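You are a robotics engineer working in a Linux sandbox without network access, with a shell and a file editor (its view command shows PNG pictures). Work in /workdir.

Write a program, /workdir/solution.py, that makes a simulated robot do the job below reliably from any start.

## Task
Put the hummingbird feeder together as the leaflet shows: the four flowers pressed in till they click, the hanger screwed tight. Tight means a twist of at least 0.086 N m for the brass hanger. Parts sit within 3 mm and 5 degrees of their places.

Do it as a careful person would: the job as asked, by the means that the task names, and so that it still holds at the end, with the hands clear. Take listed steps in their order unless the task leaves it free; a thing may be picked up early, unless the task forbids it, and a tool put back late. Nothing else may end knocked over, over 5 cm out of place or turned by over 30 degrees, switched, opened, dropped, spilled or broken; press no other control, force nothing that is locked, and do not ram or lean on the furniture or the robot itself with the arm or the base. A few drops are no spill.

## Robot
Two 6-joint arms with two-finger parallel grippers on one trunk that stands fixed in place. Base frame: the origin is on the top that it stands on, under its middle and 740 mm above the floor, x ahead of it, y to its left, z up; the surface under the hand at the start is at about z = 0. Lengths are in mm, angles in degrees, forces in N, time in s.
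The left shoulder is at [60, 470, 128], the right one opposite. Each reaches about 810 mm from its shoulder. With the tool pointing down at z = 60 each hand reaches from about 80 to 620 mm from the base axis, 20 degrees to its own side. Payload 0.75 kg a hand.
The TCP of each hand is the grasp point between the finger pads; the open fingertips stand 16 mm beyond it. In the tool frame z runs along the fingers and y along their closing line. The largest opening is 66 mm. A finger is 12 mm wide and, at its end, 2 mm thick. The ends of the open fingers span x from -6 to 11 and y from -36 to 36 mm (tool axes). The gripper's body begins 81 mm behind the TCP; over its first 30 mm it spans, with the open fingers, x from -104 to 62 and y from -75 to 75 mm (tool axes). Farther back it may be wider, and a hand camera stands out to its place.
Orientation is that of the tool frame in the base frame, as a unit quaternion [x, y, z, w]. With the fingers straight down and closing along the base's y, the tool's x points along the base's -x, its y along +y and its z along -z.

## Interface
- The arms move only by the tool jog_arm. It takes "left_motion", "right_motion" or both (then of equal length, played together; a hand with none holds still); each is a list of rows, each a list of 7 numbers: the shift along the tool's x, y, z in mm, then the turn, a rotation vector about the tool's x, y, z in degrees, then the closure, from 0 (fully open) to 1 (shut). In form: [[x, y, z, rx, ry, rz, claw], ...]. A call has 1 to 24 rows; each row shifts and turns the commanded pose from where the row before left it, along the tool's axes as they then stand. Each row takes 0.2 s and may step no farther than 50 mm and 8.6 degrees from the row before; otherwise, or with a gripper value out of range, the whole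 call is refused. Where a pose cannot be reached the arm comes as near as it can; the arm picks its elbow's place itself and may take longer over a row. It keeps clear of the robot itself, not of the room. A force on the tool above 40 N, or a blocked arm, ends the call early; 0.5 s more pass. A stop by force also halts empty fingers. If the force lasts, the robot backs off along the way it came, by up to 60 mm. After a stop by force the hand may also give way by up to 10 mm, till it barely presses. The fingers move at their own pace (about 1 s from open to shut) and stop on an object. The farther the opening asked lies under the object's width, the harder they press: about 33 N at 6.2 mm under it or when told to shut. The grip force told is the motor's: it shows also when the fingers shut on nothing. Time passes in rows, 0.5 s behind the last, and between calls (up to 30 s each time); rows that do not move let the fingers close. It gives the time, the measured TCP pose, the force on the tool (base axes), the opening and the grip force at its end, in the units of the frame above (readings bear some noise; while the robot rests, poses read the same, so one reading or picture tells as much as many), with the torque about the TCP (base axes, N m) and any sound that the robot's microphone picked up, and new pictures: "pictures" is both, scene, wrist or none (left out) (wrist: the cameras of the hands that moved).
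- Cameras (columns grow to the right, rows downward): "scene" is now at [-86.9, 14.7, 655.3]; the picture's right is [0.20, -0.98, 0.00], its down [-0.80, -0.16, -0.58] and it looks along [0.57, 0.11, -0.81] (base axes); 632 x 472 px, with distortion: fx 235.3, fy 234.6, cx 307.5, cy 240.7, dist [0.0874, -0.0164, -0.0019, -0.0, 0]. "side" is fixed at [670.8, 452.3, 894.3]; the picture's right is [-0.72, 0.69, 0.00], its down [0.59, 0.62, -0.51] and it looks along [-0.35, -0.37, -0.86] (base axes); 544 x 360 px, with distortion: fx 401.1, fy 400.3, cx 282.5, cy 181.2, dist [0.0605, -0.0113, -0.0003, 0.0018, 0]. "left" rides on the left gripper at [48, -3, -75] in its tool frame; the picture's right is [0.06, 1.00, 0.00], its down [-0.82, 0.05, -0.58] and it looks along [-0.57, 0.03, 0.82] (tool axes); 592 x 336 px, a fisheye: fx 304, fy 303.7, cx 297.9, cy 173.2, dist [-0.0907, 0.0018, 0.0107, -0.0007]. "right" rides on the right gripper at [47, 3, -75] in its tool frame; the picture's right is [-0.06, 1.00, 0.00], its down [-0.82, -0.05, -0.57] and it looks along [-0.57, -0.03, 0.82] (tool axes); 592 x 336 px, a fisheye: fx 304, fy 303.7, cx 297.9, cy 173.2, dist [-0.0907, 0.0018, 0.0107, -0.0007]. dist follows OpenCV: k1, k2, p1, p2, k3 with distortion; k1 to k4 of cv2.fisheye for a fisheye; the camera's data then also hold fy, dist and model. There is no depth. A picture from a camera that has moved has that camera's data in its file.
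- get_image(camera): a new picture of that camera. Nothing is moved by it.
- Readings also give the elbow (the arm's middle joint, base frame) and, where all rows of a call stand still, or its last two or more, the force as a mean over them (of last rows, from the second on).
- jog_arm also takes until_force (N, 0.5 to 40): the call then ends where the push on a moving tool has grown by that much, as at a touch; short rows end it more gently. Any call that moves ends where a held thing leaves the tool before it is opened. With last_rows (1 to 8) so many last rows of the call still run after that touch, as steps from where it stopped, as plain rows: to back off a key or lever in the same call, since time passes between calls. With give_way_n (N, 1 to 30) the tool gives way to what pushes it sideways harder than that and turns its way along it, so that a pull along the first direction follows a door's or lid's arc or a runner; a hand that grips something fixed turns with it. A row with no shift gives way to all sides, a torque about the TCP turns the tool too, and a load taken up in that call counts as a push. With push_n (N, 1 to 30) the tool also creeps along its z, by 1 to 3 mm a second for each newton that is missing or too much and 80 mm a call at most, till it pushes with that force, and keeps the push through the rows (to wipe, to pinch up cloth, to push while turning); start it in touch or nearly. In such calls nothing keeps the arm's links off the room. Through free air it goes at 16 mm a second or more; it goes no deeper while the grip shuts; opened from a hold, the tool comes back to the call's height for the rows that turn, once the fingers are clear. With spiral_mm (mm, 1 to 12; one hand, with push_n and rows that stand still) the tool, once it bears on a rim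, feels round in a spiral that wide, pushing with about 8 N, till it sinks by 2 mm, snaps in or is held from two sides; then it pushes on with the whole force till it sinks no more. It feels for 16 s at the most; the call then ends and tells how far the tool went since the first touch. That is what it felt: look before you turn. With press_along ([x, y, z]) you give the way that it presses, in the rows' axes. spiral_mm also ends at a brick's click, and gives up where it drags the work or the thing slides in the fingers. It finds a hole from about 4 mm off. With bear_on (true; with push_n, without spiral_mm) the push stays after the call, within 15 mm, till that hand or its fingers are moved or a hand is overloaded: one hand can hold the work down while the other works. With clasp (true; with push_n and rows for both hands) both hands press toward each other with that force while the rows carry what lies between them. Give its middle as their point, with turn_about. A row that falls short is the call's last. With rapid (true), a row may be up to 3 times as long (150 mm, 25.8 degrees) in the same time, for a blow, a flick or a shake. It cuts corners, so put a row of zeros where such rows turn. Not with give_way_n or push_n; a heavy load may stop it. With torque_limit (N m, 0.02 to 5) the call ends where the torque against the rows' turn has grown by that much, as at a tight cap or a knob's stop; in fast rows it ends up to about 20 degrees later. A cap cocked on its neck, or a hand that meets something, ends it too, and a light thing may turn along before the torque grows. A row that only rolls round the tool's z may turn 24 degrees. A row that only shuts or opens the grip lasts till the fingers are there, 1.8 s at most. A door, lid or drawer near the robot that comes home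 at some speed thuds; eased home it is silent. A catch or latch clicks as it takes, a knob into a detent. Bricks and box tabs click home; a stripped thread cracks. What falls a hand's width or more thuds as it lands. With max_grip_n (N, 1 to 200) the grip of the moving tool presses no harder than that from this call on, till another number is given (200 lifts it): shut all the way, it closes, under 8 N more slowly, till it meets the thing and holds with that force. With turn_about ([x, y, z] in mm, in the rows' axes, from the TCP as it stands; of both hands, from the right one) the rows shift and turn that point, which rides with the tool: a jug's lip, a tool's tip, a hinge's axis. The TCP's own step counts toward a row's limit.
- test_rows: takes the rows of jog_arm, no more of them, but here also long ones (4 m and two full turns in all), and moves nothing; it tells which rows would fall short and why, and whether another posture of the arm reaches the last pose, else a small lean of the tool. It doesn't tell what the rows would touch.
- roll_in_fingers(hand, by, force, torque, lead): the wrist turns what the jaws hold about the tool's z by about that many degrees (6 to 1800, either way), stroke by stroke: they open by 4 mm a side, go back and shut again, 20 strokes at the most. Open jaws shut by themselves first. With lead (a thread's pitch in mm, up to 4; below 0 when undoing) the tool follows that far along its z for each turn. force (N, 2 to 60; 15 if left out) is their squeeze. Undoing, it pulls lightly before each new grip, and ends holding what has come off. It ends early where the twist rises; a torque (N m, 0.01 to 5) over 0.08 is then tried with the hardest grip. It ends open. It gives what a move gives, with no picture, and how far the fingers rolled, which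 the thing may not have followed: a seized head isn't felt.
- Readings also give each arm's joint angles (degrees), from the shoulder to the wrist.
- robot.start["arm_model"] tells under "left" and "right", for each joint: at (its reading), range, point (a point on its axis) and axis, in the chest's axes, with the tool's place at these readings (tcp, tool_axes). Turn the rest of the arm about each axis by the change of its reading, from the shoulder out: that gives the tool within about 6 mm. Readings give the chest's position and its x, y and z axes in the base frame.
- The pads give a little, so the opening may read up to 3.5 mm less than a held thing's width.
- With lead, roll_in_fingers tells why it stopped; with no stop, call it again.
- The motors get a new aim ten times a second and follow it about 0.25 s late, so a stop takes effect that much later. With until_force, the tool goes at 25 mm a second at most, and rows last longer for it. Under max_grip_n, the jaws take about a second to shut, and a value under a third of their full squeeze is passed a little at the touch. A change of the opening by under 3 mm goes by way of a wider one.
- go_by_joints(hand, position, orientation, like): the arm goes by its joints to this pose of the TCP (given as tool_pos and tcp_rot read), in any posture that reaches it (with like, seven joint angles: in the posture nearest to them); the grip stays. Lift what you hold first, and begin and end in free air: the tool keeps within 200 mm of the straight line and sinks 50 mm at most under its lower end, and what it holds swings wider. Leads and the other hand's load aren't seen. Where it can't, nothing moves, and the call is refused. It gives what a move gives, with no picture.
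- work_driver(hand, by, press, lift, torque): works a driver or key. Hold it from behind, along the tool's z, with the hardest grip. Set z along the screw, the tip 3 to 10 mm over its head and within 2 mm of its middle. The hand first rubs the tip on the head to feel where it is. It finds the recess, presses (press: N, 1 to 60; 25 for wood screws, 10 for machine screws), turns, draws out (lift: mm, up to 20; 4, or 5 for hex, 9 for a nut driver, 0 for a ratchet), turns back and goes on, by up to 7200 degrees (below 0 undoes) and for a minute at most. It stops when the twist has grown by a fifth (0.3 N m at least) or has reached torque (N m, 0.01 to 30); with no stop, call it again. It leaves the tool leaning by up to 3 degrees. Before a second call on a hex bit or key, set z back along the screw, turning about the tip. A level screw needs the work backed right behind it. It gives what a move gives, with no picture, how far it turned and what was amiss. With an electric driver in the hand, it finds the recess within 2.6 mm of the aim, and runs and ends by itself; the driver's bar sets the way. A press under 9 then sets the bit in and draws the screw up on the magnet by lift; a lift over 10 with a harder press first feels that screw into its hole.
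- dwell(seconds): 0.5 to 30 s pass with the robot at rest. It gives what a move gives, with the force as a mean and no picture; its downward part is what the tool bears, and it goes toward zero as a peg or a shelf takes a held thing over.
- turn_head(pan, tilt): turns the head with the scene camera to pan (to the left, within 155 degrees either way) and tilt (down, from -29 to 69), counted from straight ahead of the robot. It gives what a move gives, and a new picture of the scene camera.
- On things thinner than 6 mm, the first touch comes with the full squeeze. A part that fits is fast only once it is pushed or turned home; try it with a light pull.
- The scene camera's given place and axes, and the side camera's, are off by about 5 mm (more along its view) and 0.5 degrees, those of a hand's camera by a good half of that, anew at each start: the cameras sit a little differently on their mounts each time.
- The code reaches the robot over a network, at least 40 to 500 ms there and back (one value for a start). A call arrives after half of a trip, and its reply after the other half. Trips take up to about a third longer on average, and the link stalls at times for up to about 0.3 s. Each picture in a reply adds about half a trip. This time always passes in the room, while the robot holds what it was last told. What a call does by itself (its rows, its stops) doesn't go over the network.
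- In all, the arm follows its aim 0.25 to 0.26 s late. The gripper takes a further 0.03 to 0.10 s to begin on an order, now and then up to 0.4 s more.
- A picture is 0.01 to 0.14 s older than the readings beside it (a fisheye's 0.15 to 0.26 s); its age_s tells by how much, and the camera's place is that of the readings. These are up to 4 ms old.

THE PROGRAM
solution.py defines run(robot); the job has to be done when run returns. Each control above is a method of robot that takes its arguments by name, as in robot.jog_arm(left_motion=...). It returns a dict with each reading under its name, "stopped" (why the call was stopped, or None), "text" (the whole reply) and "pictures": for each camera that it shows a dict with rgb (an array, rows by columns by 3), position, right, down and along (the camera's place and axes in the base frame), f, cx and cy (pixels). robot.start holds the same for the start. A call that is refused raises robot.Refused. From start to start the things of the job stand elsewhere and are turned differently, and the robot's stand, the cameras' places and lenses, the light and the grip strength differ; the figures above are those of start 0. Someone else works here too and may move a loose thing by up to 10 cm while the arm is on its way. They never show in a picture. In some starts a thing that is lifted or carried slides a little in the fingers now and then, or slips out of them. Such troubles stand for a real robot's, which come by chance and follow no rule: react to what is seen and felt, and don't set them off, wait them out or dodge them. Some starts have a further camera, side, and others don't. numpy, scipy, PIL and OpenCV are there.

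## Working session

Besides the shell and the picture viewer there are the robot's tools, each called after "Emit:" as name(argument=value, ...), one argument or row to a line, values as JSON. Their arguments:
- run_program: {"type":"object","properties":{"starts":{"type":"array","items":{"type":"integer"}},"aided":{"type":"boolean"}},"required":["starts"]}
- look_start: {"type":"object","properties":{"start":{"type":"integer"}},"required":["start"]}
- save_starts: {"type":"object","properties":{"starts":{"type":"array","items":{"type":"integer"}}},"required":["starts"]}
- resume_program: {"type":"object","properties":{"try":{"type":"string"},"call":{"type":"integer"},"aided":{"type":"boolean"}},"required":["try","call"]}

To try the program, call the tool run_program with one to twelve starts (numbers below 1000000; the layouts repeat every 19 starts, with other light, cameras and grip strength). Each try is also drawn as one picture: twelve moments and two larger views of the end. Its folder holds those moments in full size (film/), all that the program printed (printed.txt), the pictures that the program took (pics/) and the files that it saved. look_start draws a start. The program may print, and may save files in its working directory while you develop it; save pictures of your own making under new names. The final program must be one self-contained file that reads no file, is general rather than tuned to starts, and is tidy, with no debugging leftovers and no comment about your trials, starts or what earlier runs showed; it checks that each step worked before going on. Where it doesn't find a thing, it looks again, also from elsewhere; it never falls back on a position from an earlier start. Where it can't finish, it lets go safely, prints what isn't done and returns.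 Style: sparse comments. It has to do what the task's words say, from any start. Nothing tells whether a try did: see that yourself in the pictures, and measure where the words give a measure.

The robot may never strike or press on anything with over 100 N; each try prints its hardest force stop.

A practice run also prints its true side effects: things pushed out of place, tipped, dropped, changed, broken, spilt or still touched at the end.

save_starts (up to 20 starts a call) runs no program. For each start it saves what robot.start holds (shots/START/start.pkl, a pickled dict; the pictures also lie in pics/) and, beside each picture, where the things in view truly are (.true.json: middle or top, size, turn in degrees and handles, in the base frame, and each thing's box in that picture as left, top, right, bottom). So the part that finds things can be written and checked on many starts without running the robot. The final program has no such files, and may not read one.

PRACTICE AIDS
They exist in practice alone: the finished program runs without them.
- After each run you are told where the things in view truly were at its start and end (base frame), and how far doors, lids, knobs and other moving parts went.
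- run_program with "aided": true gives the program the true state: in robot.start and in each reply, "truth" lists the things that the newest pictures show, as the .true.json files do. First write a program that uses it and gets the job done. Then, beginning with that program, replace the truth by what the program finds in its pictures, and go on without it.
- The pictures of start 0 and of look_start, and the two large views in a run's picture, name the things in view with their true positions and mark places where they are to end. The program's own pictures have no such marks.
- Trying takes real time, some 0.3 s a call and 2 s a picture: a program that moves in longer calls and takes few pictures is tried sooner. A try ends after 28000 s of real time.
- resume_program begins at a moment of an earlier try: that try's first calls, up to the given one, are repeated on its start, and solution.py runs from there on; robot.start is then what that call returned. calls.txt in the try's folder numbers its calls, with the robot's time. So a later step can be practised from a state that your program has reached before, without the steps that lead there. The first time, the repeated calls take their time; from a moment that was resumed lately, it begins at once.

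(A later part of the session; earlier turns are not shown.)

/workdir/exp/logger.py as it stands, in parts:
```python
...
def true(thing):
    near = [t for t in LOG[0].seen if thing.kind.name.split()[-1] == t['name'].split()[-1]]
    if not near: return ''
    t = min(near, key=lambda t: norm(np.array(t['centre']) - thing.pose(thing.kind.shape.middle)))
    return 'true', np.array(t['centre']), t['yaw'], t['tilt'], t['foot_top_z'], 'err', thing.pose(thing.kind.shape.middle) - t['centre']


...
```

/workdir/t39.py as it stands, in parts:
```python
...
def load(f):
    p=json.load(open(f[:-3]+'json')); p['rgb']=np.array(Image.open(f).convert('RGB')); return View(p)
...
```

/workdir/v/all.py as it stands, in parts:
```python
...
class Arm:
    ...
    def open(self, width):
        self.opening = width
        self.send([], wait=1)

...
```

```bash
cd /workdir && cat runs/020_start3031/printed.txt | head -60; ls runs/020_start3031; ls runs/020_start3031/pics | wc -l; head -c 6000 runs/020_start3031/notes.txt; cat exp/logger.py
```

```text
The cover is in, seen 1.0 mm from its place.
The flower is in, seen 0.8 mm from its place.
The flower is in, seen 0.5 mm from its place.
The flower is in, seen 0.7 mm from its place.
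Setback: no flower is within reach
The flower is in, seen 1.5 mm from its place.
The ant guard cup is in, seen 0.9 mm from its place.
The hanger is in, seen 0.6 mm from its place.
The feeder is put together.
calls.txt
film
film.png
log.pkl
notes.txt
pics
printed.txt
solution.py
306
[0 0s p-1] advance cover
[0 0s p-1]  calibrate
[1 3s p-1]   travel -> left <300.0 469.9 228.0 y180 t180.0> err [-0.4  0.9  0.6  0.3  0.2  0.1] [ -0.1 -22.5 112.4   0.3  90.3  -0.2]
[3 7s p-1]   travel -> right <300.0 -470.1 228.0 y180 t180.0> err [ 0.4  0.5 -0.5 -0.   0.3  0.2] [  0.1 -22.2 112.4   0.   90.2  -0.1]
[5 8s p0]   find_fingers -> left [-1.9 -3.6  4.7]
[6 8s p1]   find_fingers -> right [-1.2  3.1 -4. ]
[6 8s p1]   survey None ((basin))
[7 10s p2]    find_board -> board <349.5 -177.0 0.0 y90 t0.0>
[7 10s p2]    inspect [348. 138.  12.] (basin)
[8 13s p2]     travel -> left <245.4 264.5 138.9 y131 t150.0> err [ 0.1  0.   0.2  0.   0.2 -0.1] [-47.1 -31.2 141.3  -1.7  40.    3.1]
[9 13s p3]     recognise -> [369. 138.  12.] (p3 basin fit<367.6 139.0 1.1 y17 t3.0> 0.99/246)
[9 13s p3]      solve -> 0.03
[9 13s p3]     register -> basin<360.4 135.3 0.0 y19 t0.0> (true [364. 141.  39.] 79.00 0 (0.00 78.00) err [-3.6 -5.7 -0.1]) [-0.  -0.  -0.1 -2.6  0.6 -1. ] [0. 0. 0. 0. 0. 0.]
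[10 15s p3]   travel -> left <255.7 260.0 146.9 y132 t150.0> err [-0.4  0.4 -0.4  0.3 -0.1 -0.2] [-46.6 -29.5 138.9   1.7  40.4   3.3]
[11 19s p3]   travel -> right <294.1 -9.1 140.5 y-116 t150.0> err [-1.6  1.9  0.6 -0.  -0.3  0.5] [63.2 14.3 93.2  0.3 42.4 -1.1]
[13 19s p5]   locate -> p4 basin fit<360.2 134.9 0.2 y19 t0.1> 0.97/235
[13 19s p5]   locate -> p5 basin fit<364.1 140.5 4.1 y18 t1.7> 0.97/219
[13 19s p5]    solve -> 0.21
[13 19s p5]   register -> basin<363.9 138.6 0.0 y20 t0.0> (true [364. 141.  39.] 79.00 0 (0.00 78.00) err [-0.1 -2.4 -0.1]) [ 0.6 -0.  -0.2 -2.6  0.6 -1. ] [ 0.3  0.2  0.2 -1.4 -0.  -0.6]
[14 22s p5]   travel -> left <331.7 308.8 132.3 y103 t145.0> err [ 0.1  1.2 -1.2  0.1 -0.1  0.4] [-11.8 -14.1 131.8 -37.6  53.4  88.7]
[15 24s p5]   travel -> right <234.0 47.0 140.5 y-147 t150.0> err [ 1.4 -0.2 -0.2 -0.   0.1 -0.5] [ 78.4  24.2  77.5 -23.2  58.5  55.8]
[17 24s p7]   locate -> p6 basin fit<361.1 139.9 -5.0 y19 t0.9> 0.97/221
[17 24s p7]   locate -> p7 basin fit<364.6 139.2 1.8 y19 t0.2> 0.99/219
[17 24s p7]    solve -> 1.78
[17 24s p7]   register -> basin<365.1 140.5 0.0 y20 t0.0> (true [364. 141.  39.] 79.00 0 (0.00 78.00) err [ 1.1 -0.5 -0.1]) [ 1.6 -0.1 -0.2 -3.5  0.9  0.5] [ 0.2  0.5 -0.1 -1.1 -0.1 -1. ]
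[18 27s p7]   travel -> left <238.9 284.7 166.9 y133 t150.0> err [ 0.1 -0.7  0.6  0.1  0.1  0.2] [-47.  -37.3 139.5   2.4  47.4   1.6]
[19 30s p7]   travel -> right <378.7 -6.7 153.9 y-87 t155.0> err [ 1.8 -2.2  0.3  0.1 -0.  -0.3] [ 49.   28.8  65.7  19.6  67.7 -47.4]
[21 30s p9]   locate -> p8 basin fit<364.8 140.7 -0.1 y20 t0.2> 0.97/219
[21 30s p9]   locate -> p9 basin fit<365.8 138.6 -1.6 y20 t0.1> 0.96/228
[21 30s p9]    solve -> 3.88
[21 30s p9]   register -> basin<363.8 139.1 0.0 y20 t0.0> (true [364. 141.  39.] 79.00 0 (0.00 78.00) err [-0.2 -1.9 -0.1]) [ 1.3 -0.1 -0.2 -3.5  0.9  0.4] [ 0.2  0.2  0.2 -0.8 -0.  -1.1]
[21 30s p9]  survey cover
[22 34s p9]   travel -> left <300.0 469.9 228.0 y180 t180.0> err [ 0.1 -0.1 -0.4 -0.1 -0.1 -0.3] [ -1.3 -22.5 112.9   3.4  88.9  -0.1]
[23 38s p9]   travel -> right <300.0 -470.1 228.0 y180 t180.0> err [ 0.9  1.1 -0.2  0.2  0.2  0.1] [ -0.1 -22.4 112.2   1.   90.1   1.1]
[24 39s p10]   inspect [336. 429.  12.] (cover)
[25 41s p10]    travel -> left <257.0 446.2 146.1 y172 t170.0> err [0.7 0.3 0.1 0.2 0.  0.3] [ -8.  -36.  138.4   3.4  67.2   1.1]
[26 41s p11]    recognise -> [348. 435.  12.] (p11 cover fit<353.9 434.5 -0.8 y75 t0.4> 0.87/194)
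[26 41s p11]     solve -> 3.88
[26 41s p11]    register -> cover<353.8 434.5 0.0 y75 t0.0> (true [356. 435.  14.] 165.00 0 (0.00 28.00) err [-2.2 -0.5  0.3]) [ 1.3  0.  -0.3 -3.5  0.9  0.4] [ 0.1  0.2  0.2 -0.8 -0.  -1.1]
[26 41s p11]   inspect [ 93. 105.  14.] (ant guard cup)
[27 45s p11]    travel -> left <91.1 185.8 148.1 y95 t170.0> err [ 0.3  0.4 -0.6 -0.2  0.4  0.2] [-84.6 -18.1 125.4   2.9  62.    1.1]
[28 45s p12]    recognise -> [105.  99.  14.] (p12 ant guard cup fit<105.7 102.3 1.6 y-16 t1.1> 0.82/122)
[28 45s p12]    register -> cup<105.7 102.3 1.6 y-16 t1.1> (true [107. 106.  11.] -176.00 0 (0.00 22.00) err [-1.2 -3.5  1.6])
[28 45s p12]   inspect [ 252. -273.   12.] (flower hanger)
[29 48s p12]    travel -> right <200.1 -333.1 138.8 y-134 t170.0> err [ 0.  -0.9 -0.2 -0.   0.   0.2] [ 43.7 -36.8 139.7   1.2  66.8  -1.2]
[30 48s p13]    recognise -> [ 261. -276.   12.] (p13 hanger fit<263.0 -274.5 0.3 y140 t0.2> 1.00/120)
[30 48s p13]    register -> hanger<263.0 -274.5 0.3 y140 t0.2> (true [ 265. -272.   42.] 140.00 0 (0.00 83.00) err [-2.  -2.6 -1.2])
[30 48s p13]   inspect [477. -27.  12.] (flower hanger)
[31 52s p13]    travel -> right <426.2 -88.0 138.8 y-133 t170.0> err [-2.3  0.3  0.4 -0.   0.1  0.1] [46.3 28.1 66.8  0.9 74.8  0.6]
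[32 52s p14]    recognise -> [492. -27.  16.] (p14 flower fit<489.4 -29.1 -0.7 y34 t0.2> 0.98/48)
[32 52s p14]    register -> flower<489.4 -29.1 -0.7 y34 t0.2> (true [491. -27.  12.] 52.00 0 (0.00 24.00) err [-1.  -1.6 -0.4])
[32 52s p14]   inspect [ 453. -219.   12.] (flower hanger)
[33 55s p14]    travel -> right <388.8 -265.7 138.8 y-147 t170.0> err [ 0.9  0.4 -0.6 -0.  -0.1  0.2] [ 31.7   1.3 106.    0.9  62.2   0.1]
[34 55s p15]    recognise -> [ 465. -222.   16.] (p15 flower fit<463.9 -221.8 -1.6 y34 t1.1> 0.98/49)
[34 55s p15]    register -> flower<463.9 -221.8 -1.6 y34 t1.1> (true [ 466. -219.   12.] -164.00 0 (0.00 24.00) err [-1.4 -2.2 -1.3])
[34 55s p15]   inspect [273. -66.  12.] (flower hanger)
[35 59s p15]    travel -> right <240.3 -138.3 138.8 y-118 t170.0> err [-0.7  1.3  0.2 -0.   0.  -0. ] [ 61.5  -0.4 108.    1.   62.1   0.5]
[36 59s p16]    recognise -> [282. -30.  16.] (p16 flower fit<278.4 -38.6 0.4 y40 t0.4> 1.00/49)
[36 59s p16]    register -> flower<278.4 -38.6 0.4 y40 t0.4> (true [279. -37.  12.] -86.00 0 (0.00 24.00) err [ 0.  -1.1  0.8])
[36 59s p16]    recognise -> [288. -66.  16.] (p16 flower fit<293.9 -78.3 6.6 y158 t71.0> 0.89/39)
[36 59s p16]    register -> flower<293.9 -78.3 6.6 y158 t71.0> (true [291. -66.  11

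import pickle, time, traceback
CLOCK_LIMIT = 1100


class Logged:
    def __init__(s, robot, out=None):
        s.robot, s.start, s.Refused, s.log, s.pics, s.arms, s.last = robot, robot.start, robot.Refused, [], [], [], robot.start
        s.out, s.depth, s.seen, s.keep = out or open('notes.txt', 'w'), 0, [], out is None

    def __getattr__(s, name):
        def call(**k):
            if s.last.get('clock', 0) > CLOCK_LIMIT: raise TimeoutError('clock')
            r = getattr(s.robot, name)(**k)
            if 'left_tool_pos' in r:
                s.last = {a: b for a, b in r.items() if a not in ('pictures', 'text')}
                s.log.append(dict(call=name, args=k, r=s.last, aim={a.side: a.aim.copy() for a in s.arms}, play={a.side: a.play.copy() for a in s.arms}, trim={a.side: a.trim.copy() for a in s.arms}))
                extra = [l for l in r['text'].split('\n') if l and not l.startswith(('left_', 'right_', 'clock', 'chest', 'head pan', 'left joints allow', 'right joints allow', 'truth'))]
                if extra and name != 'turn_head': s.say('>>', ' | '.join(extra)[:400])
            else:
                s.log.append(dict(call=name, args=k))
            for h, p in (r.get('pictures') or {}).items():
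                pic = {a: b for a, b in p.items() if a != 'rgb'}
                pic['jpg'] = cv2.imencode('.jpg', p['rgb'][..., ::-1], [cv2.IMWRITE_JPEG_QUALITY, 96, cv2.IMWRITE_JPEG_SAMPLING_FACTOR, 0x111111])[1]
                p['n'] = len(s.pics)
                s.pics.append(dict(h=h, pic=pic, truth=r.get('truth'), r=s.last, n=len(s.log), bias={a.side: a.bias.copy() for a in s.arms}, mount={a.side: a.mount.__dict__ for a in s.arms}, fits=[]))
            if r.get('truth'): s.seen = r['truth']
            return r
        return call

    def say(s, *a):
        with np.printoptions(precision=1, suppress=True, linewidth=200):
            print('[%d %.0fs p%d]' % (len(s.log), s.last.get('clock', 0), len(s.pics) - 1) + ' ' * s.depth, *[text(x) for x in a], file=s.out, flush=True)

    def save(s, name='log.pkl'):
        pickle.dump(dict(log=s.log, pics=s.pics, start={a: b for a, b in s.start.items() if a != 'pictures'}), open(name, 'wb'))


def text(x):
    if isinstance(x, (float, np.floating)): return '%.2f' % x
    if isinstance(x, Arm): return x.side
    if isinstance(x, Kind): return x.name
    if isinstance(x, Thing): return x.kind.name.split()[-1] + text(x.pose)
    if isinstance(x, Pose): return '<%d poses>' % len(x) if x.p.ndim > 1 else '<%.1f %.1f %.1f y%.0f t%.1f>' % (*x.p, x.yaw, x.tilt)
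    if isinstance(x, Fit): return 'fit%s %.2f/%d' % (text(x.pose), x.share, x.count)
    if isinstance(x, Grip): return 'grip%.0f' % x.height
    if isinstance(x, View): return 'p%s' % x.n
    if isinstance(x, (list, tuple)): return '(' + ' '.join(text(y) for y in x) + ')'
    if isinstance(x, np.ndarray) and x.size > 8: return '..'
    return str(x)


LOG = [None]


def trace(owner, name, before=True, after=None):
    orig = owner[name] if isinstance(owner, dict) else getattr(owner, name)
    skip = 0 if isinstance(owner, dict) else 1 - (owner is Arm)
    def wrapper(*a, **k):
        L = LOG[0]
        if before: L.say(name, *a[skip:])
        L.depth += 1
        try:
            r = orig(*a, **k)
        except Setback as e:
            if not hasattr(e, 'told'): e.told = L.say('SETBACK', str(e))
            raise
        finally:
            L.depth -= 1
        if after: L.say(name, '->', *after(r, *a))
        return r
    if isinstance(owner, dict): owner[name] = wrapper
    else: setattr(owner, name, wrapper)


def note_fit(view, kind, found):
    if view.n is not None: LOG[0].pics[view.n]['fits'].append((kind.name.split()[-1] if found.shape is not COVER_ON_BASIN else 'feeder', found.pose.__dict__, view.pose.__dict__, found.share, found.count))
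    return view, kind, found


def true(thing):
    near = [t for t in LOG[0].seen if thing.kind.name.split()[-1] == t['name'].split()[-1]]
    if not near: return ''
    t = min(near, key=lambda t: norm(np.array(t['centre']) - thing.pose(thing.kind.shape.middle)))
    return 'true', np.array(t['centre']), t['yaw'], t['tilt'], t['foot_top_z'], 'err', thing.pose(thing.kind.shape.middle) - t['centre']


_view_init = View.__init__
def view_init(s, picture):
    _view_init(s, picture); s.n = picture.get('n')
View.__init__ = view_init
for _n in 'advance reach_for close_on lift set_down let_go recover put_aside lower_and_let_go mount enter line_up accept make_fast screw stroke'.split():
    if hasattr(Job, _n): trace(Job, _n)
_attempt = Job.attempt
def attempt(s, action, *a):
    def wrapped(*a):
        try: action(*a)
        except (ValueError, cv2.error):
            LOG[0].say('SETBACK BUG', traceback.format_exc()); raise
    return _attempt(s, wrapped, *a)
Job.attempt = attempt
trace(Job, 'follow_feeder', False, lambda r, s, arm, hanger: (hanger, true(hanger)))
trace(Job, 'check_hold', False, lambda r, s, arm, view: (*note_fit(view, arm.held.kind, r), 'in hand', arm.in_hand, 'w', arm.width))
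trace(Job, 'measure', False, lambda r, s, arm, thing: (thing, s.room.base, 'rel', s.room.base.pose.inv() * thing.pose, true(thing), true(s.room.base)))
trace(Planner, 'plan', False, lambda r, s, thing, *a: (r[0], thing.kind.holds[r[1]], *r[2:]))
trace(Planner, 'basin_spot', False, lambda r, *a: r)
for _n in 'survey inspect forget calibrate'.split(): trace(Finder, _n)
trace(Finder, 'register', False, lambda r, s, thing, sights: (thing, true(thing), *([a.bias for a in s.room.arms] if thing.kind in (BASIN, COVER) else [])))
trace(Calibration, 'solve', False, lambda r, s: (r,))
trace(Room, 'find_board', False, lambda r, s, view: ('board', s.board))
trace(Room, 'travel', False, lambda r, s, arm, goal: (arm, goal, 'err', goal.error_to(arm.pose) * [1, 1, 1, 57.3, 57.3, 57.3], arm.q))
trace(Arm, 'line', False, lambda r, s, goal, *a: (s, goal, 'err', goal.error_to(s.pose) * [1, 1, 1, 57.3, 57.3, 57.3], 'F', np.array(LOG[0].last[s.side + '_wrist_force'])))
trace(Arm, 'nudge', False, lambda r, s, point, shift: (s, shift, s.pose(s.in_hand.p) - point - shift))
trace(Arm, 'dip', False, lambda r, s, point, depth: (s, depth, s.pose(s.in_hand.p) - point, 'F', np.array(LOG[0].last[s.side + '_wrist_force'])))
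trace(Arm, 'press', False, lambda r, s, force: (s, force, s.pose, 'F', np.array(LOG[0].last[s.side + '_wrist_force']), s.clicks))
trace(Arm, 'open', False, lambda r, s, width: (s, width, s.width))
trace(Arm, 'find_fingers', False, lambda r, s: (s, s.mount.p - s.told_mount.p))
trace(globals(), 'locate', False, lambda r, view, thing, *a: note_fit(view, thing.kind, r))
trace(globals(), 'recognise', False, lambda r, view, kinds, point, *a: (point, note_fit(view, *r) if r else None))
_send = Arm.send
def send(s, aims, wait=2):
    _send(s, aims, wait)
    if s.grip is HANGER.grips[0] and not s.held and s.opening == 0 and len(aims): LOG[0].say('tw', s.q[5], s.twist, s.pose.p, 'F', np.array(LOG[0].last[s.side + '_wrist_force']), s.width)
Arm.send = send


def run(robot, out=None):
    robot = LOG[0] = Logged(robot, out)
    job = Job(robot)
    robot.arms = job.arms
    try:
        job.run()
    except Exception:
        robot.say(traceback.format_exc())
        print(traceback.format_exc()[-200:])
    if out is None: robot.save()
    return job
```

```bash
cd /workdir && cat t44.py t45.py t32.py t43.py; cat dev.py; cat show.py
```

```text
# dev: per flower mount: in-hand depth history, fingertip clearance, presses, outcome
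import re,sys,glob,numpy as np,pickle,collections
out=[]; H=collections.Counter()
for d in sorted(sum([glob.glob('runs/%s_start*'%b) for b in sys.argv[1:]],[])):
    try:
        for c in pickle.load(open(d+'/log.pkl','rb'))['log']:
            h=c.get('r',{}).get('heard')
            if h: H[c['call'],repr(h)]+=1
    except Exception as e: pass
    cur=None
    for l in open(d+'/notes.txt'):
        if re.search(r'close_on \w+ flower',l): cur=dict(d=d[5:],z=[],press=[],ev='',up=re.search(r' t([\d.]+)>',l)[1],mount=False); 
        if cur is None: continue
        m=re.search(r'check_hold -> \w+ flower .* in hand <(\S+) (\S+) (\S+) y\S+ t(\S+)> w (\S+)',l)
        if m: cur['z'].append([float(x) for x in m.groups()])
        if ' mount ' in l: cur['mount']=True; out.append(cur)
        m=re.search(r'press -> \w+ (\d+)',l)
        if m and int(m[1])>2: cur['press'].append(int(m[1]))
        if 'heard' in l: cur['ev']+=l.split('heard: ')[1].strip()+' '
        if 'SETBACK' in l: cur['ev']+='SETBACK'; cur=None
        elif ' advance ' in l: cur=None
print(H)
for c in out:
    x,y,z,t,w=c['z'][-1]; lean=np.radians(180-t); # finger tip corner height above the flower's origin
    ax=-np.array([x-3,y,z-8]); ax/=np.linalg.norm(ax)
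    c['depth']=np.linalg.norm([x-3,y,z-8]); c['tip']=min((np.array([tx,ty,16])-[x,y,z])@ax for tx in(-1.2,8.7) for ty in (-w/2-1.8,w/2+1.8))-9.1
for c in sorted(out,key=lambda c:c['tip'])[:40]:
    print(c['d'],'stance',c['up'],'z',[q[2] for q in c['z']],'last',c['z'][-1],'tip %.1f'%c['tip'],c['press'],c['ev'])
print(len(out)); print([(c['d'],round(c['tip'],1),c['press'],c['ev']) for c in out if c['ev']!='snap '])
# dev: flower grasps: expected depth at closing against the depth seen afterwards
import re,sys,glob,numpy as np
from dev import *
R=[]
for d in sorted(sum([glob.glob('runs/%s_start*'%b) for b in sys.argv[1:]],[])):
    cur=None; hand=None
    for l in open(d+'/notes.txt'):
        m=re.search(r'line -> \w+ <(\S+) (\S+) (\S+) y\S+ t(\S+)> err \[([^]]*)\]',l)
        if m: hand=[float(x) for x in m.groups()[:4]]+[float(x) for x in m[5].split()]
        m=re.search(r'close_on (\w+) flower<(\S+) (\S+) (\S+) y\S+ t([\d.]+)>',l)
        if m: cur=dict(d=d[5:],p=np.array(m.groups()[1:4],float),t=float(m[5]),hand=hand)
        m=re.search(r'check_hold -> \w+ flower .* in hand <(\S+) (\S+) (\S+) y\S+ t(\S+)> w (\S+)',l)
        if m and cur:
            x,y,z,t,w=map(float,m.groups()); h=cur['hand']
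            if cur['t']<10: R.append((cur['d'],cur['p'][2],h[2]+h[6]-cur['p'][2],180-h[3],np.hypot(x-3,z-8)+8,180-t,w,cur['p'][:2]))
            cur=None
for r in sorted(R,key=lambda r:r[4]): print('%s flower z %5.1f hand above %5.1f lean %3.0f -> depth %5.1f tilt %3.0f w %.1f'%r[:7],r[7])
# dev: per run and kind: dips needed, and relative measuring errors
import re,sys,glob,numpy as np
np.set_printoptions(precision=1,suppress=True,linewidth=200)
for d in sorted(glob.glob('runs/%s_start*'%sys.argv[1])):
    out=[];cur=None
    for l in open(d+'/notes.txt'):
        if ' enter ' in l: cur=dict(e=[],dips=0,kind='');out.append(cur)
        if cur is None: continue
        if 'dip ->' in l: cur['dips']+=1
        if 'measure ->' in l:
            e=[np.array(x.split(),float) for x in re.findall(r'err \[([^]]*)\]',l)]
            cur['kind']=re.search(r'measure -> (\w+)',l)[1]
            if len(e)==2: cur['e'].append(np.hypot(*(e[0]-e[1])[:2]))
        if ' let_go' in l or ' screw ' in l: cur=None
    print(d[-3:],' '.join('%s:%d/%d(%.1f,%.1f)'%(c['kind'][:2],c['dips'],len(c['e']),np.median(c['e'] or [0]),max(c['e'] or [0])) if c['kind']!='flower' else 'f:%d/%d'%(c['dips'],len(c['e'])) for c in out))
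# dev: per flower mounting: geometry, forces, feeder displacement over press+release, pop
from dev import *
import re
rows=[]
for d in sorted(sum([glob.glob('runs/%s_start*'%b) for b in sys.argv[1:]],[])):
    try: L=pickle.load(open(d+'/log.pkl','rb'))
    except Exception: continue
    P=L['pics']; log=L['log']
    for i,c in enumerate(log):
        if 'snap' not in str(c.get('r',{}).get('heard')): continue
        h='left' if 'left_motion' in c['args'] else 'right'
        before=[e for e in P if e['n']<=i and e['h']==h][-1]; after=[e for e in P if e['n']>i and e['h']==h][0]
        pop=[j-i for j in range(i,after['n']) if 'pop' in str(log[j].get('r',{}).get('heard'))]
        b0,b1=truth_of(before,'cover'),truth_of(after,'cover')
        if not(b0 and b1): continue
        hand=read_pose(c['r'],h); cen=np.array(b0['centre']); rel=hand.inv()(cen+44*UP)
        f0=truth_of(before,'flower',hand.p); 
        mv=np.array(b1['centre'])-cen
        npress=sum(1 for j in range(before['n'],i+1) if log[j]['call']=='jog_arm')
        print(d[5:],h[0],'n',npress,'lean %4.0f'%(180-hand.tilt),'rod in hand',rel.round(),'w %.1f'%c['r'][h+'_grip_width'],'ftilt',f0['tilt'],'moved',mv[:2],'in hand',(hand.R.T@mv)[:2].round(),'dyaw',round(wrap(b1['yaw']-b0['yaw'])),'POP%s'%pop if pop else '')
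import glob,pickle,json,sys,time
exec(compile(''.join(open(f).read() for f in sorted(glob.glob('/workdir/src/[a-z]_*.py'))),'/workdir/v/all.py','exec'))
open('/workdir/v/all.py','w').write(''.join(open(f).read() for f in sorted(glob.glob('/workdir/src/[a-z]_*.py'))))
np.set_printoptions(precision=2,suppress=True,linewidth=200)
from lg import load,img,pic
from mont import mont
KINDS={k.name.split()[-1]:k for k in (BASIN,)+STEPS}
KINDS['feeder']=copy.copy(COVER); KINDS['feeder'].shape=COVER_ON_BASIN
def ev(a,b): return a.error_to(b)*[1,1,1,57.3,57.3,57.3]
def draw(v,shape,pose,size=300,box=None):
    X,D,off=(np.concatenate(x) for x in zip(*[match_edges(v,q,pose,2) for q in (shape,shape.inset) if q]))
    uv=v.project(pose(shape.points)); lo=np.maximum(uv.min(0)-8,0); hi=np.minimum(uv.max(0)+8,v.rgb.shape[1::-1]); c=(lo+hi)/2; w=max(20,(hi-lo).max())
    if box: c,w=np.array(box[:2]),box[2]
    s=size/w; M=np.array([[s,0,size/2-s*c[0]],[0,s,size/2-s*c[1]]])
    im=cv2.warpAffine(np.uint8(255*(np.clip(v.rgb[...,::-1],0,255)/255)**.8),M,(size,size),flags=cv2.INTER_CUBIC)
    for p,o in zip(v.project(pose(X)),off):
        cv2.circle(im,tuple(np.int32((M@np.r_[p,1])*16)),14,(0,255,0) if abs(o)<1 else (255,0,255),-1,cv2.LINE_AA,4)
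    return im
def read_pose(r,h): return Pose(r[h+'_tool_pos'],Rotation.from_quat(r[h+'_tcp_rot']).as_matrix())
def logged_view(L,n):
    """view with the pose from the readings, the hand's pose, fingers masked"""
    e=L['pics'][n]; h=e['h']; ch=L.setdefault('ch'+h,None) or Chain(L['start']['arm_model'][h],np.array(L['start']['chest position'])); L['ch'+h]=ch
    v=View(pic(e)); hand=ch.pose(ch.joints(read_pose(e['r'],h))+e['bias'][h]); v.pose=hand*Pose(**e['mount'][h])
    return v.without([(fingers(e['r'][h+'_grip_width']),hand)]),hand
def truth_of(e,name,near=None):
    t=[t for t in e['truth'] or [] if t['name'].endswith(name)]
    return min(t,key=lambda t:0 if near is None else norm(np.array(t['centre'])-near)) if t else None
# dev: show.py <dir> <pic numbers or a-b> : logged pictures with their fits
from dev import *
d=sys.argv[1]; L=pickle.load(open(d+'/log.pkl','rb')); ims=[]; zoom='z' in sys.argv
for a in sys.argv[2:]:
    if a=='z': continue
    for n in (range(int(a.split('-')[0]),int(a.split('-')[1])+1) if '-' in a else [int(a)]):
        e=L['pics'][n]; v=View(pic(e)); im=np.uint8(255*(v.rgb[...,::-1]/255)**.8); im=cv2.resize(im,None,fx=2,fy=2,interpolation=cv2.INTER_CUBIC)
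        for name,P,V,share,count in e['fits']:
            v.pose=Pose(**V); P=Pose(**P); S=KINDS[name].shape
            if zoom: z=draw(v,S,P,330); cv2.putText(z,'%d %s %.2f/%d'%(n,name,share,count),(3,14),0,.5,(255,255,255),1); ims.append(z); continue
            X,D,off=match_edges(v,S,P,2)
            for p,o in zip(v.project(P(X)),off): cv2.circle(im,tuple(np.int32((p*2+.5)*16)),18,(0,255,0) if abs(o)<1 else (255,0,255),-1,cv2.LINE_AA,4)
        if not zoom:
            im=cv2.resize(im,(660,int(660*im.shape[0]/im.shape[1])),interpolation=cv2.INTER_AREA); cv2.putText(im,'%d %s'%(n,e['h']),(3,16),0,.6,(255,255,255),2); ims.append(im)
H=max(i.shape[0] for i in ims); ims=[np.pad(i,((0,H-i.shape[0]),(0,0),(0,0))) for i in ims]; c=min(len(ims),6 if zoom else 3 if len(ims)>4 else 2); ims+=[ims[0]*0]*(-len(ims)%c)
cv2.imwrite('v/s.png',np.vstack([np.hstack(ims[i:i+c]) for i in range(0,len(ims),c)]))
```

```bash
cd /workdir && grep -n -E "advance|SETBACK|forget|register -> flower|plan ->|close_on|set_down|mount |let_go|>>|find_board" runs/020_start3031/notes.txt | cut -c1-220 | head -120
```

```text
1:[0 0s p-1] advance cover
8:[7 10s p2]    find_board -> board <349.5 -177.0 0.0 y90 t0.0>
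51:[32 52s p14]    register -> flower<489.4 -29.1 -0.7 y34 t0.2> (true [491. -27.  12.] 52.00 0 (0.00 24.00) err [-1.  -1.6 -0.4])
55:[34 55s p15]    register -> flower<463.9 -221.8 -1.6 y34 t1.1> (true [ 466. -219.   12.] -164.00 0 (0.00 24.00) err [-1.4 -2.2 -1.3])
59:[36 59s p16]    register -> flower<278.4 -38.6 0.4 y40 t0.4> (true [279. -37.  12.] -86.00 0 (0.00 24.00) err [ 0.  -1.1  0.8])
61:[36 59s p16]    register -> flower<293.9 -78.3 6.6 y158 t71.0> (true [291. -66.  11.] 11.00 75 (-9.00 31.00) err [-0.7 -1.  -1. ])
64:[36 59s p16]  plan -> 0 (grip63 15) <180.0 -120.0 0.0 y0 t0.0> <180.2 -120.8 71.5 y105 t165.0> True
74:[44 72s p19]  close_on left basin<363.7 138.7 1.0 y19 t0.0>
79:[47 75s p20]  plan -> 0 (grip63 15) <180.0 -120.0 0.0 y0 t0.0> <180.2 -120.8 71.5 y105 t165.0> True
80:[47 75s p20]  set_down left <180.0 -120.0 0.0 y0 t0.0> <180.2 -120.8 71.5 y105 t165.0>
85:[51 83s p21]   let_go left
89:[54 88s p21]   forget basin<183.0 -121.6 0.0 y-15 t0.0>
90:[54 88s p21] advance cover
99:[59 100s p23]  plan -> 0 (grip22 10) <180.9 -117.5 19.6 y0 t0.0> <181.2 -118.9 51.0 y105 t170.0> True
108:[66 110s p26]  close_on left cover<355.3 434.3 0.2 y76 t0.4>
113:[69 113s p27]  plan -> 0 (grip22 10) <180.9 -117.5 19.6 y0 t0.0> <181.2 -118.9 51.0 y105 t170.0> True
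114:[69 113s p27]  mount left <180.9 -117.5 19.6 y0 t0.0> <181.2 -118.9 51.0 y105 t170.0>
145:[88 140s p35]   let_go left
155:[93 145s p37] advance flower
160:[97 157s p38]  plan -> 1 (grip22 0) <171.2 -70.3 23.0 y0 t0.0> <171.9 -67.4 54.5 y-105 t180.0> True
168:[103 168s p41]  close_on right flower<279.7 -38.6 2.1 y40 t0.3>
173:[106 172s p42]  plan -> 1 (grip22 0) <171.2 -70.3 23.0 y0 t0.0> <171.9 -67.4 54.5 y-105 t180.0> True
174:[106 172s p42]  mount right <171.2 -70.3 23.0 y0 t0.0> <171.9 -67.4 54.5 y-105 t180.0>
198:[121 193s p48]    >> heard: snap
200:[121 193s p48]   let_go right
210:[126 198s p50] advance flower
215:[129 209s p51]  plan -> 1 (grip22 15) <135.2 -126.3 23.0 y0 t0.0> <135.3 -126.0 54.9 y-105 t165.0> True
224:[136 220s p54]  close_on right flower<489.8 -28.9 -0.2 y34 t0.8>
229:[139 224s p55]  plan -> 1 (grip22 15) <135.2 -126.3 23.0 y0 t0.0> <135.3 -126.0 54.9 y-105 t165.0> True
230:[139 224s p55]  mount right <135.2 -126.3 23.0 y0 t0.0> <135.3 -126.0 54.9 y-105 t165.0>
253:[153 245s p61]    >> heard: snap
255:[153 245s p61]   let_go right
265:[158 250s p63] advance flower
270:[161 260s p64]  plan -> 1 (grip22 0) <193.2 -160.5 23.0 y0 t0.0> <192.4 -157.6 54.5 y-75 t180.0> True
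279:[168 271s p67]  close_on right flower<464.3 -220.6 -0.9 y34 t1.4>
284:[171 274s p68]  plan -> 1 (grip22 -5) <193.2 -160.5 23.0 y0 t0.0> <195.1 -157.1 54.2 y-120 t175.0> True
285:[171 274s p68]  mount right <193.2 -160.5 23.0 y0 t0.0> <195.1 -157.1 54.2 y-120 t175.0>
308:[183 292s p74]    >> heard: snap
310:[183 292s p74]   let_go right
320:[188 297s p76] advance flower
325:[191 307s p77]  forget flower<293.9 -78.3 6.6 y158 t71.0>
326:[191 307s p77]  SETBACK no flower is within reach
329:[191 307s p77] advance flower
334:[194 312s p79]    register -> flower<294.0 -78.4 6.0 y-169 t69.8> (true [291. -66.  11.] 11.00 75 (-9.00 31.00) err [-1.  -1.5 -0.9])
336:[194 312s p79]  plan -> 0 (grip22 -40) <228.4 -103.4 23.0 y0 t0.0> <234.6 -97.3 50.2 y-135 t140.0> True
345:[201 329s p82]  close_on left flower<294.0 -80.0 10.6 y-164 t75.4>
350:[204 332s p83]  plan -> 0 (grip22 -45) <476.5 -9.9 7.4 y-150 t74.0> <465.1 9.9 23.6 y120 t151.0> False
351:[204 332s p83]  set_down left <476.5 -9.9 7.4 y-150 t74.0> <465.1 9.9 23.6 y120 t151.0>
356:[208 341s p84]   let_go left
360:[211 346s p84]   forget flower<475.2 -12.4 7.4 y-150 t74.0>
361:[211 346s p84] advance flower
367:[215 356s p86]    register -> flower<476.7 -13.0 6.5 y173 t74.3> (true [470.   0.  11.] 25.00 75 (-9.00 31.00) err [ 0.8 -2.5 -1.8])
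370:[215 356s p86]  plan -> 1 (grip63 0) <220.0 10.0 0.0 y0 t0.0> <220.8 12.9 71.0 y-105 t180.0> True
379:[222 369s p89]  close_on right basin<181.1 -114.2 1.4 y-15 t0.0>
384:[225 372s p90]  plan -> 1 (grip63 0) <220.0 10.0 0.0 y0 t0.0> <217.9 12.1 71.0 y-45 t180.0> True
385:[225 372s p90]  set_down right <220.0 10.0 0.0 y0 t0.0> <217.9 12.1 71.0 y-45 t180.0>
390:[229 380s p91]   let_go right
394:[232 385s p91]   forget basin<220.7 10.8 0.0 y60 t0.0>
395:[232 385s p91] advance flower
404:[236 395s p93]  plan -> 0 (grip22 -40) <220.1 55.3 23.0 y0 t0.0> <224.5 62.8 50.2 y-120 t140.0> True
412:[242 404s p96]  close_on left flower<476.7 -11.8 7.5 y176 t75.1>
417:[245 408s p97]  plan -> 0 (grip22 -40) <220.1 55.3 23.0 y0 t0.0> <224.5 62.8 50.2 y-120 t140.0> True
418:[245 408s p97]  mount left <220.1 55.3 23.0 y0 t0.0> <224.5 62.8 50.2 y-120 t140.0>
440:[256 426s p103]    >> heard: snap
442:[256 426s p103]   let_go left
452:[261 431s p105] advance ant guard cup
457:[264 441s p106]  plan -> 0 (grip15 0) <219.6 11.0 48.3 y0 t0.0> <221.7 8.9 72.3 y135 t180.0> True
465:[270 450s p109]  close_on left cup<105.5 101.9 2.8 y-15 t0.5>
470:[273 454s p110]  plan -> 0 (grip15 0) <219.6 11.0 48.3 y0 t0.0> <221.7 8.9 72.3 y135 t180.0> True
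471:[273 454s p110]  mount left <219.6 11.0 48.3 y0 t0.0> <221.7 8.9 72.3 y135 t180.0>
495:[285 472s p116]   let_go left
505:[290 476s p118] advance hanger
510:[293 487s p119]  plan -> 1 (grip66 0) <219.9 13.5 70.3 y0 t0.0> <219.9 13.5 132.3 y-105 t180.0> True
518:[299 494s p122]  close_on right hanger<264.0 -272.8 -0.0 y140 t0.2>
523:[302 498s p123]  plan -> 1 (grip66 0) <219.9 13.5 70.3 y0 t0.0> <219.9 13.5 132.3 y-105 t180.0> True
524:[302 498s p123]  mount right <219.9 13.5 70.3 y0 t0.0> <219.9 13.5 132.3 y-105 t180.0>
587:[342 554s p138]    close_on right hanger<222.0 13.4 71.9 y103 t0.0>
602:[354 574s p139]    close_on right hanger<220.6 12.5 71.2 y-76 t0.0>
618:[367 595s p140]    close_on right hanger<220.3 12.3 70.5 y104 t0.0>
634:[380 617s p141]    close_on right hanger<218.5 12.1 70.3 y-76 t0.0>
649:[392 637s p142]    close_on right hanger<215.7 10.9 70.3 y104 t0.0>
664:[404 656s p143]    close_on right hanger<214.3 10.4 70.3 y-76 t0.0>
679:[416 677s p144]    close_on right hanger<212.8 9.4 70.3 y104 t0.0>
695:[429 698s p145]    close_on right hanger<210.5 6.7 70.3 y-77 t0.0>
703:[435 708s p145]    let_go right
```

```bash
cd /workdir && python t32.py 020; python t44.py 020 | cut -c1-200 | (head -12; tail -2); python t45.py 020 | (head -6; echo; tail -6)
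```

```text
026 co:1/5(1.4,1.7) f:1/4 f:1/4 f:1/3 f:1/4 cu:1/4(0.6,0.8) ha:1/4(1.0,1.2)
027 co:1/3(0.6,0.7) f:1/4 f:2/5 f:1/4 f:1/5 cu:1/3(1.3,1.6) ha:1/3(0.8,0.9)
028 co:1/3(0.4,0.9) f:1/3 f:1/3 f:1/4 f:1/3 cu:1/3(0.8,1.1) ha:1/3(1.3,1.5)
029 co:1/4(1.1,1.8) f:1/3 f:1/3 f:1/3 f:1/3 cu:2/5(0.5,1.1) ha:1/4(1.4,1.7)
030 co:1/3(0.5,1.2) f:1/3 f:1/4 f:1/3 f:1/3 cu:1/3(1.1,1.1) ha:1/3(0.1,0.8)
031 co:1/4(1.1,1.8) f:1/3 f:1/3 f:1/3 f:1/3 cu:1/3(0.6,0.7) ha:2/7(1.7,2.1)
032 co:1/3(0.9,1.0) f:1/3 f:1/3 f:1/3 f:1/3 cu:1/3(0.9,0.9) ha:1/4(0.8,1.1)
033 co:1/3(0.5,0.5) f:1/4 f:1/3 f:1/4 f:2/7 cu:1/4(0.6,0.8) ha:1/3(0.9,1.3)
034 co:1/4(0.4,0.6) f:1/4 f:1/4 f:1/3 f:1/3 cu:1/3(1.1,1.2) ha:1/4(0.3,0.6)
035 co:1/3(1.1,1.1) f:1/5 f:1/3 f:1/3 f:1/5 cu:1/3(1.2,1.4) ha:1/3(1.3,1.4)
036 co:1/3(0.9,1.2) f:1/4 f:2/8 f:1/5
037 co:1/3(0.7,1.0) f:1/3 f:1/4 f:2/7 f:1/4 cu:1/4(1.0,1.5) ha:1/4(0.8,1.1)
Counter({('jog_arm', "'snap'"): 47})
020_start3033 stance 74.8 z [25.4, 22.4, 21.7, 21.0, 21.8] last [-10.7, -0.6, 21.8, 137.2, 26.5] tip 1.3 [] snap 
020_start3028 stance 1.4 z [28.5, 27.7, 28.1, 28.1, 27.5] last [6.3, 0.1, 27.5, 170.2, 26.2] tip 1.8 [9] snap 
020_start3034 stance 74.2 z [24.5, 23.9, 24.2, 23.7] last [-10.3, -0.1, 23.7, 138.8, 27.1] tip 2.6 [] snap 
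020_start3034 stance 0.6 z [30.0, 29.0, 29.0, 29.0] last [8.2, -1.2, 29.0, 165.4, 27.3] tip 2.6 [9] snap 
020_start3031 stance 75.1 z [26.8, 23.3, 22.7, 23.3] last [-11.6, -0.3, 23.3, 137.1, 26.3] tip 3.2 [] snap 
020_start3032 stance 1.1 z [29.8, 29.8, 29.3, 28.5] last [3.3, 0.0, 28.5, 179.1, 26.7] tip 3.3 [9] snap 
020_start3035 stance 1.2 z [29.8, 29.7, 29.8, 29.8, 29.7, 29.2] last [6.3, -0.3, 29.2, 169.7, 26.4] tip 3.4 [] snap 
020_start3031 stance 0.3 z [29.5, 29.4, 29.2, 28.9] last [2.3, -0.4, 28.9, 178.5, 26.6] tip 3.4 [9] snap 
020_start3028 stance 74.8 z [27.2, 25.1, 24.6, 24.4] last [-11.2, -0.4, 24.4, 139.3, 26.9] tip 3.5 [] snap 
020_start3035 stance 0.6 z [29.1, 29.0, 29.2, 29.0] last [11.2, 0.4, 29.0, 159.3, 26.9] tip 3.7 [9] snap 
020_start3029 stance 0.4 z [30.1, 29.3, 29.4, 29.2] last [9.9, -0.2, 29.2, 160.5, 27.2] tip 3.7 [] snap 
47
[]
020_start3028 flower z   0.2 hand above  31.4 lean  10 -> depth  28.7 tilt  10 w 26.2 [ 546.4 -119.3]
020_start3031 flower z   2.1 hand above  32.2 lean   0 -> depth  29.5 tilt   1 w 26.6 [279.7 -38.6]
020_start3032 flower z   1.8 hand above  30.7 lean   0 -> depth  29.8 tilt   1 w 26.7 [262.5  -8.2]
020_start3030 flower z   1.8 hand above  31.4 lean   0 -> depth  29.9 tilt   1 w 27.1 [ 360.9 -141.4]
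020_start3035 flower z   2.4 hand above  31.7 lean  10 -> depth  30.0 tilt  10 w 26.4 [ 529.5 -270.6]
020_start3036 flower z   1.8 hand above  30.6 lean   0 -> depth  30.1 tilt   1 w 26.3 [300.9 -52.2]
```

```bash
cd /workdir && grep -n -E "advance|SETBACK|forget|register -> flower|plan ->|close_on|set_down|mount |let_go|>>|find_board" runs/020_start3036/notes.txt | cut -c1-220 | head -70; python - <<'E'
import json,glob
for s in (15,34,):
    for f in glob.glob('shots/%d/**/*scene*.true.json'%s,recursive=True):
        d=json.load(open(f))
        for t in (d if isinstance(d,list) else d.get('things',d)):
            print(s,t['name'],t.get('centre'),t.get('yaw'),t.get('tilt'))
E
```

```text
1:[0 0s p-1] advance cover
8:[7 11s p2]    find_board -> board <487.4 -123.3 0.0 y96 t0.0>
49:[30 52s p13]    register -> flower<208.5 -209.8 0.6 y51 t0.4> (true [ 211. -212.   12.] 140.00 0 (0.00 24.00) err [-2.   2.8  0.9])
52:[30 52s p13]    register -> flower<304.5 -50.2 -0.2 y60 t1.0> (true [305. -54.  12.] 5.00 0 (0.00 24.00) err [-0.2  4.6  0.1])
56:[32 58s p14]    register -> flower<544.4 -33.7 6.5 y24 t74.4> (true [555. -47.  11.] 31.00 74 (-11.00 33.00) err [-2.3  4.6 -1.7])
60:[34 62s p15]    register -> flower<440.5 -312.3 1.0 y61 t0.3> (true [ 442. -315.   12.] 79.00 0 (0.00 24.00) err [-1.2  3.3  1.3])
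63:[34 62s p15]  plan -> 0 (grip63 0) <210.0 30.0 0.0 y0 t0.0> <210.8 27.1 71.0 y105 t180.0> True
73:[42 75s p18]  close_on left basin<415.9 173.5 0.4 y-8 t0.0>
78:[45 78s p19]  plan -> 0 (grip63 0) <210.0 30.0 0.0 y0 t0.0> <210.8 27.1 71.0 y105 t180.0> True
79:[45 78s p19]  set_down left <210.0 30.0 0.0 y0 t0.0> <210.8 27.1 71.0 y105 t180.0>
84:[49 86s p20]   let_go left
88:[52 92s p20]   forget basin<210.8 30.6 0.0 y-46 t0.0>
89:[52 92s p20] advance cover
98:[56 101s p22]  plan -> 0 (grip22 0) <211.4 31.8 19.6 y0 t0.0> <212.2 28.9 50.6 y105 t180.0> True
107:[63 112s p25]  close_on left cover<250.9 424.0 0.2 y70 t0.2>
112:[66 116s p26]  plan -> 0 (grip22 0) <211.4 31.8 19.6 y0 t0.0> <212.2 28.9 50.6 y105 t180.0> True
113:[66 116s p26]  mount left <211.4 31.8 19.6 y0 t0.0> <212.2 28.9 50.6 y105 t180.0>
138:[81 141s p32]   let_go left
148:[86 147s p34] advance flower
153:[89 158s p35]  plan -> 1 (grip22 0) <222.3 -14.3 23.0 y0 t0.0> <223.1 -11.4 54.5 y-105 t180.0> True
162:[96 171s p38]  close_on right flower<300.9 -52.2 1.8 y59 t0.5>
167:[99 174s p39]  plan -> 1 (grip22 0) <222.3 -14.3 23.0 y0 t0.0> <223.1 -11.4 54.5 y-105 t180.0> True
168:[99 174s p39]  mount right <222.3 -14.3 23.0 y0 t0.0> <223.1 -11.4 54.5 y-105 t180.0>
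199:[120 205s p47]    >> heard: snap
201:[120 205s p47]   let_go right
211:[125 210s p49] advance flower
217:[128 222s p50]  plan -> 0 (grip63 0) <220.0 0.0 0.0 y0 t0.0> <220.8 -2.9 71.0 y105 t180.0> True
226:[135 234s p53]  close_on left basin<211.3 32.5 1.0 y-45 t0.0>
231:[138 238s p54]  plan -> 0 (grip63 0) <220.0 0.0 0.0 y0 t0.0> <220.8 -2.9 71.0 y105 t180.0> True
232:[138 238s p54]  set_down left <220.0 0.0 0.0 y0 t0.0> <220.8 -2.9 71.0 y105 t180.0>
237:[142 244s p55]   let_go left
241:[145 250s p55]   forget basin<220.0 2.6 0.0 y-45 t0.0>
242:[145 250s p55] advance flower
251:[149 260s p57]  plan -> 1 (grip22 0) <267.7 13.9 23.0 y0 t0.0> <269.8 16.1 54.5 y-135 t180.0> True
260:[156 270s p60]  close_on right flower<205.8 -212.1 1.3 y50 t1.4>
265:[159 274s p61]  plan -> 1 (grip22 0) <267.7 13.9 23.0 y0 t0.0> <269.8 16.1 54.5 y-135 t180.0> True
266:[159 274s p61]  mount right <267.7 13.9 23.0 y0 t0.0> <269.8 16.1 54.5 y-135 t180.0>
314:[192 316s p75]     >> heard: snap
322:[195 319s p77]   let_go right
332:[200 324s p79] advance flower
337:[203 335s p80]  plan -> 1 (grip22 0) <209.9 47.9 23.0 y0 t0.0> <209.1 50.8 54.5 y-75 t180.0> True
346:[210 346s p83]  close_on right flower<437.6 -312.5 1.7 y60 t1.2>
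351:[213 349s p84]  plan -> 1 (grip22 0) <209.9 47.9 23.0 y0 t0.0> <209.1 50.8 54.5 y-75 t180.0> True
352:[213 349s p84]  mount right <209.9 47.9 23.0 y0 t0.0> <209.1 50.8 54.5 y-75 t180.0>
387:[235 379s p94]    >> heard: snap
389:[235 379s p94]   let_go right
399:[240 384s p96] advance flower
404:[243 396s p97]  forget flower<544.4 -33.7 6.5 y24 t74.4>
405:[243 396s p97]  SETBACK no flower is within reach
408:[243 396s p97] advance flower
413:[246 402s p99]    register -> flower<543.4 -34.4 6.4 y20 t74.1> (true [555. -47.  11.] 31.00 74 (-11.00 33.00) err [-3.3  3.9 -1.8])
415:[246 402s p99]  forget flower<543.4 -34.4 6.4 y20 t74.1>
416:[246 402s p99]  SETBACK no flower is within reach
419:[246 402s p99] advance flower
425:[250 413s p101]    register -> flower<544.6 -33.1 6.5 y22 t74.3> (true [555. -47.  11.] 31.00 74 (-11.00 33.00) err [-2.1  5.2 -1.7])
427:[250 413s p101]  forget flower<544.6 -33.1 6.5 y22 t74.3>
428:[250 413s p101]  SETBACK no flower is within reach
431:[250 413s p101] advance flower
437:[254 424s p103]    register -> flower<543.0 -34.0 7.1 y22 t73.5> (true [555. -47.  11.] 31.00 74 (-11.00 33.00) err [-3.9  4.3 -0.9])
439:[254 424s p103]  forget flower<543.0 -34.0 7.1 y22 t73.5>
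440:[254 424s p103]  SETBACK no flower is within reach
443:[254 424s p103] advance flower
449:[258 436s p105]    register -> flower<543.4 -35.7 6.8 y17 t71.7> (true [555. -47.  11.] 31.00 74 (-11.00 33.00) err [-3.5  2.5 -0.9])
451:[258 436s p105]  forget flower<543.4 -35.7 6.8 y17 t71.7>
452:[258 436s p105]  SETBACK no flower is within reach
455:[258 436s p105] advance flower
461:[262 448s p107]    register -> flower<543.6 -34.2 6.1 y23 t74.1> (true [555. -47.  11.] 31.00 74 (-11.00 33.00) err [-3.2  4.1 -2. ])
463:[262 448s p107]  forget flower<543.6 -34.2 6.1 y23 t74.1>
464:[262 448s p107]  SETBACK no flower is within reach
467:[262 448s p107] advance flower
15 feeder basin [422.0, 172.0, 39.0] 172.0 0
15 feeder cover [256.0, 422.0, 14.0] 160.0 0
15 ant guard cup [160.0, 174.0, 11.0] -150.0 0
15 brass hanger [235.0, -156.0, 42.0] -8.0 0
15 feeder flower [555.0, -47.0, 11.0] 31.0 74
15 feeder flower [305.0, -54.0, 12.0] 5.0 0
15 feeder flower [442.0, -315.0, 12.0] 79.0 0
15 feeder flower [211.0, -212.0, 12.0] 140.0 0
15 drying board [466.0, -121.0, 14.0] -85.0 0
15 feeder leaflet [672.0, 231.0, 133.0] -91.0 0
```

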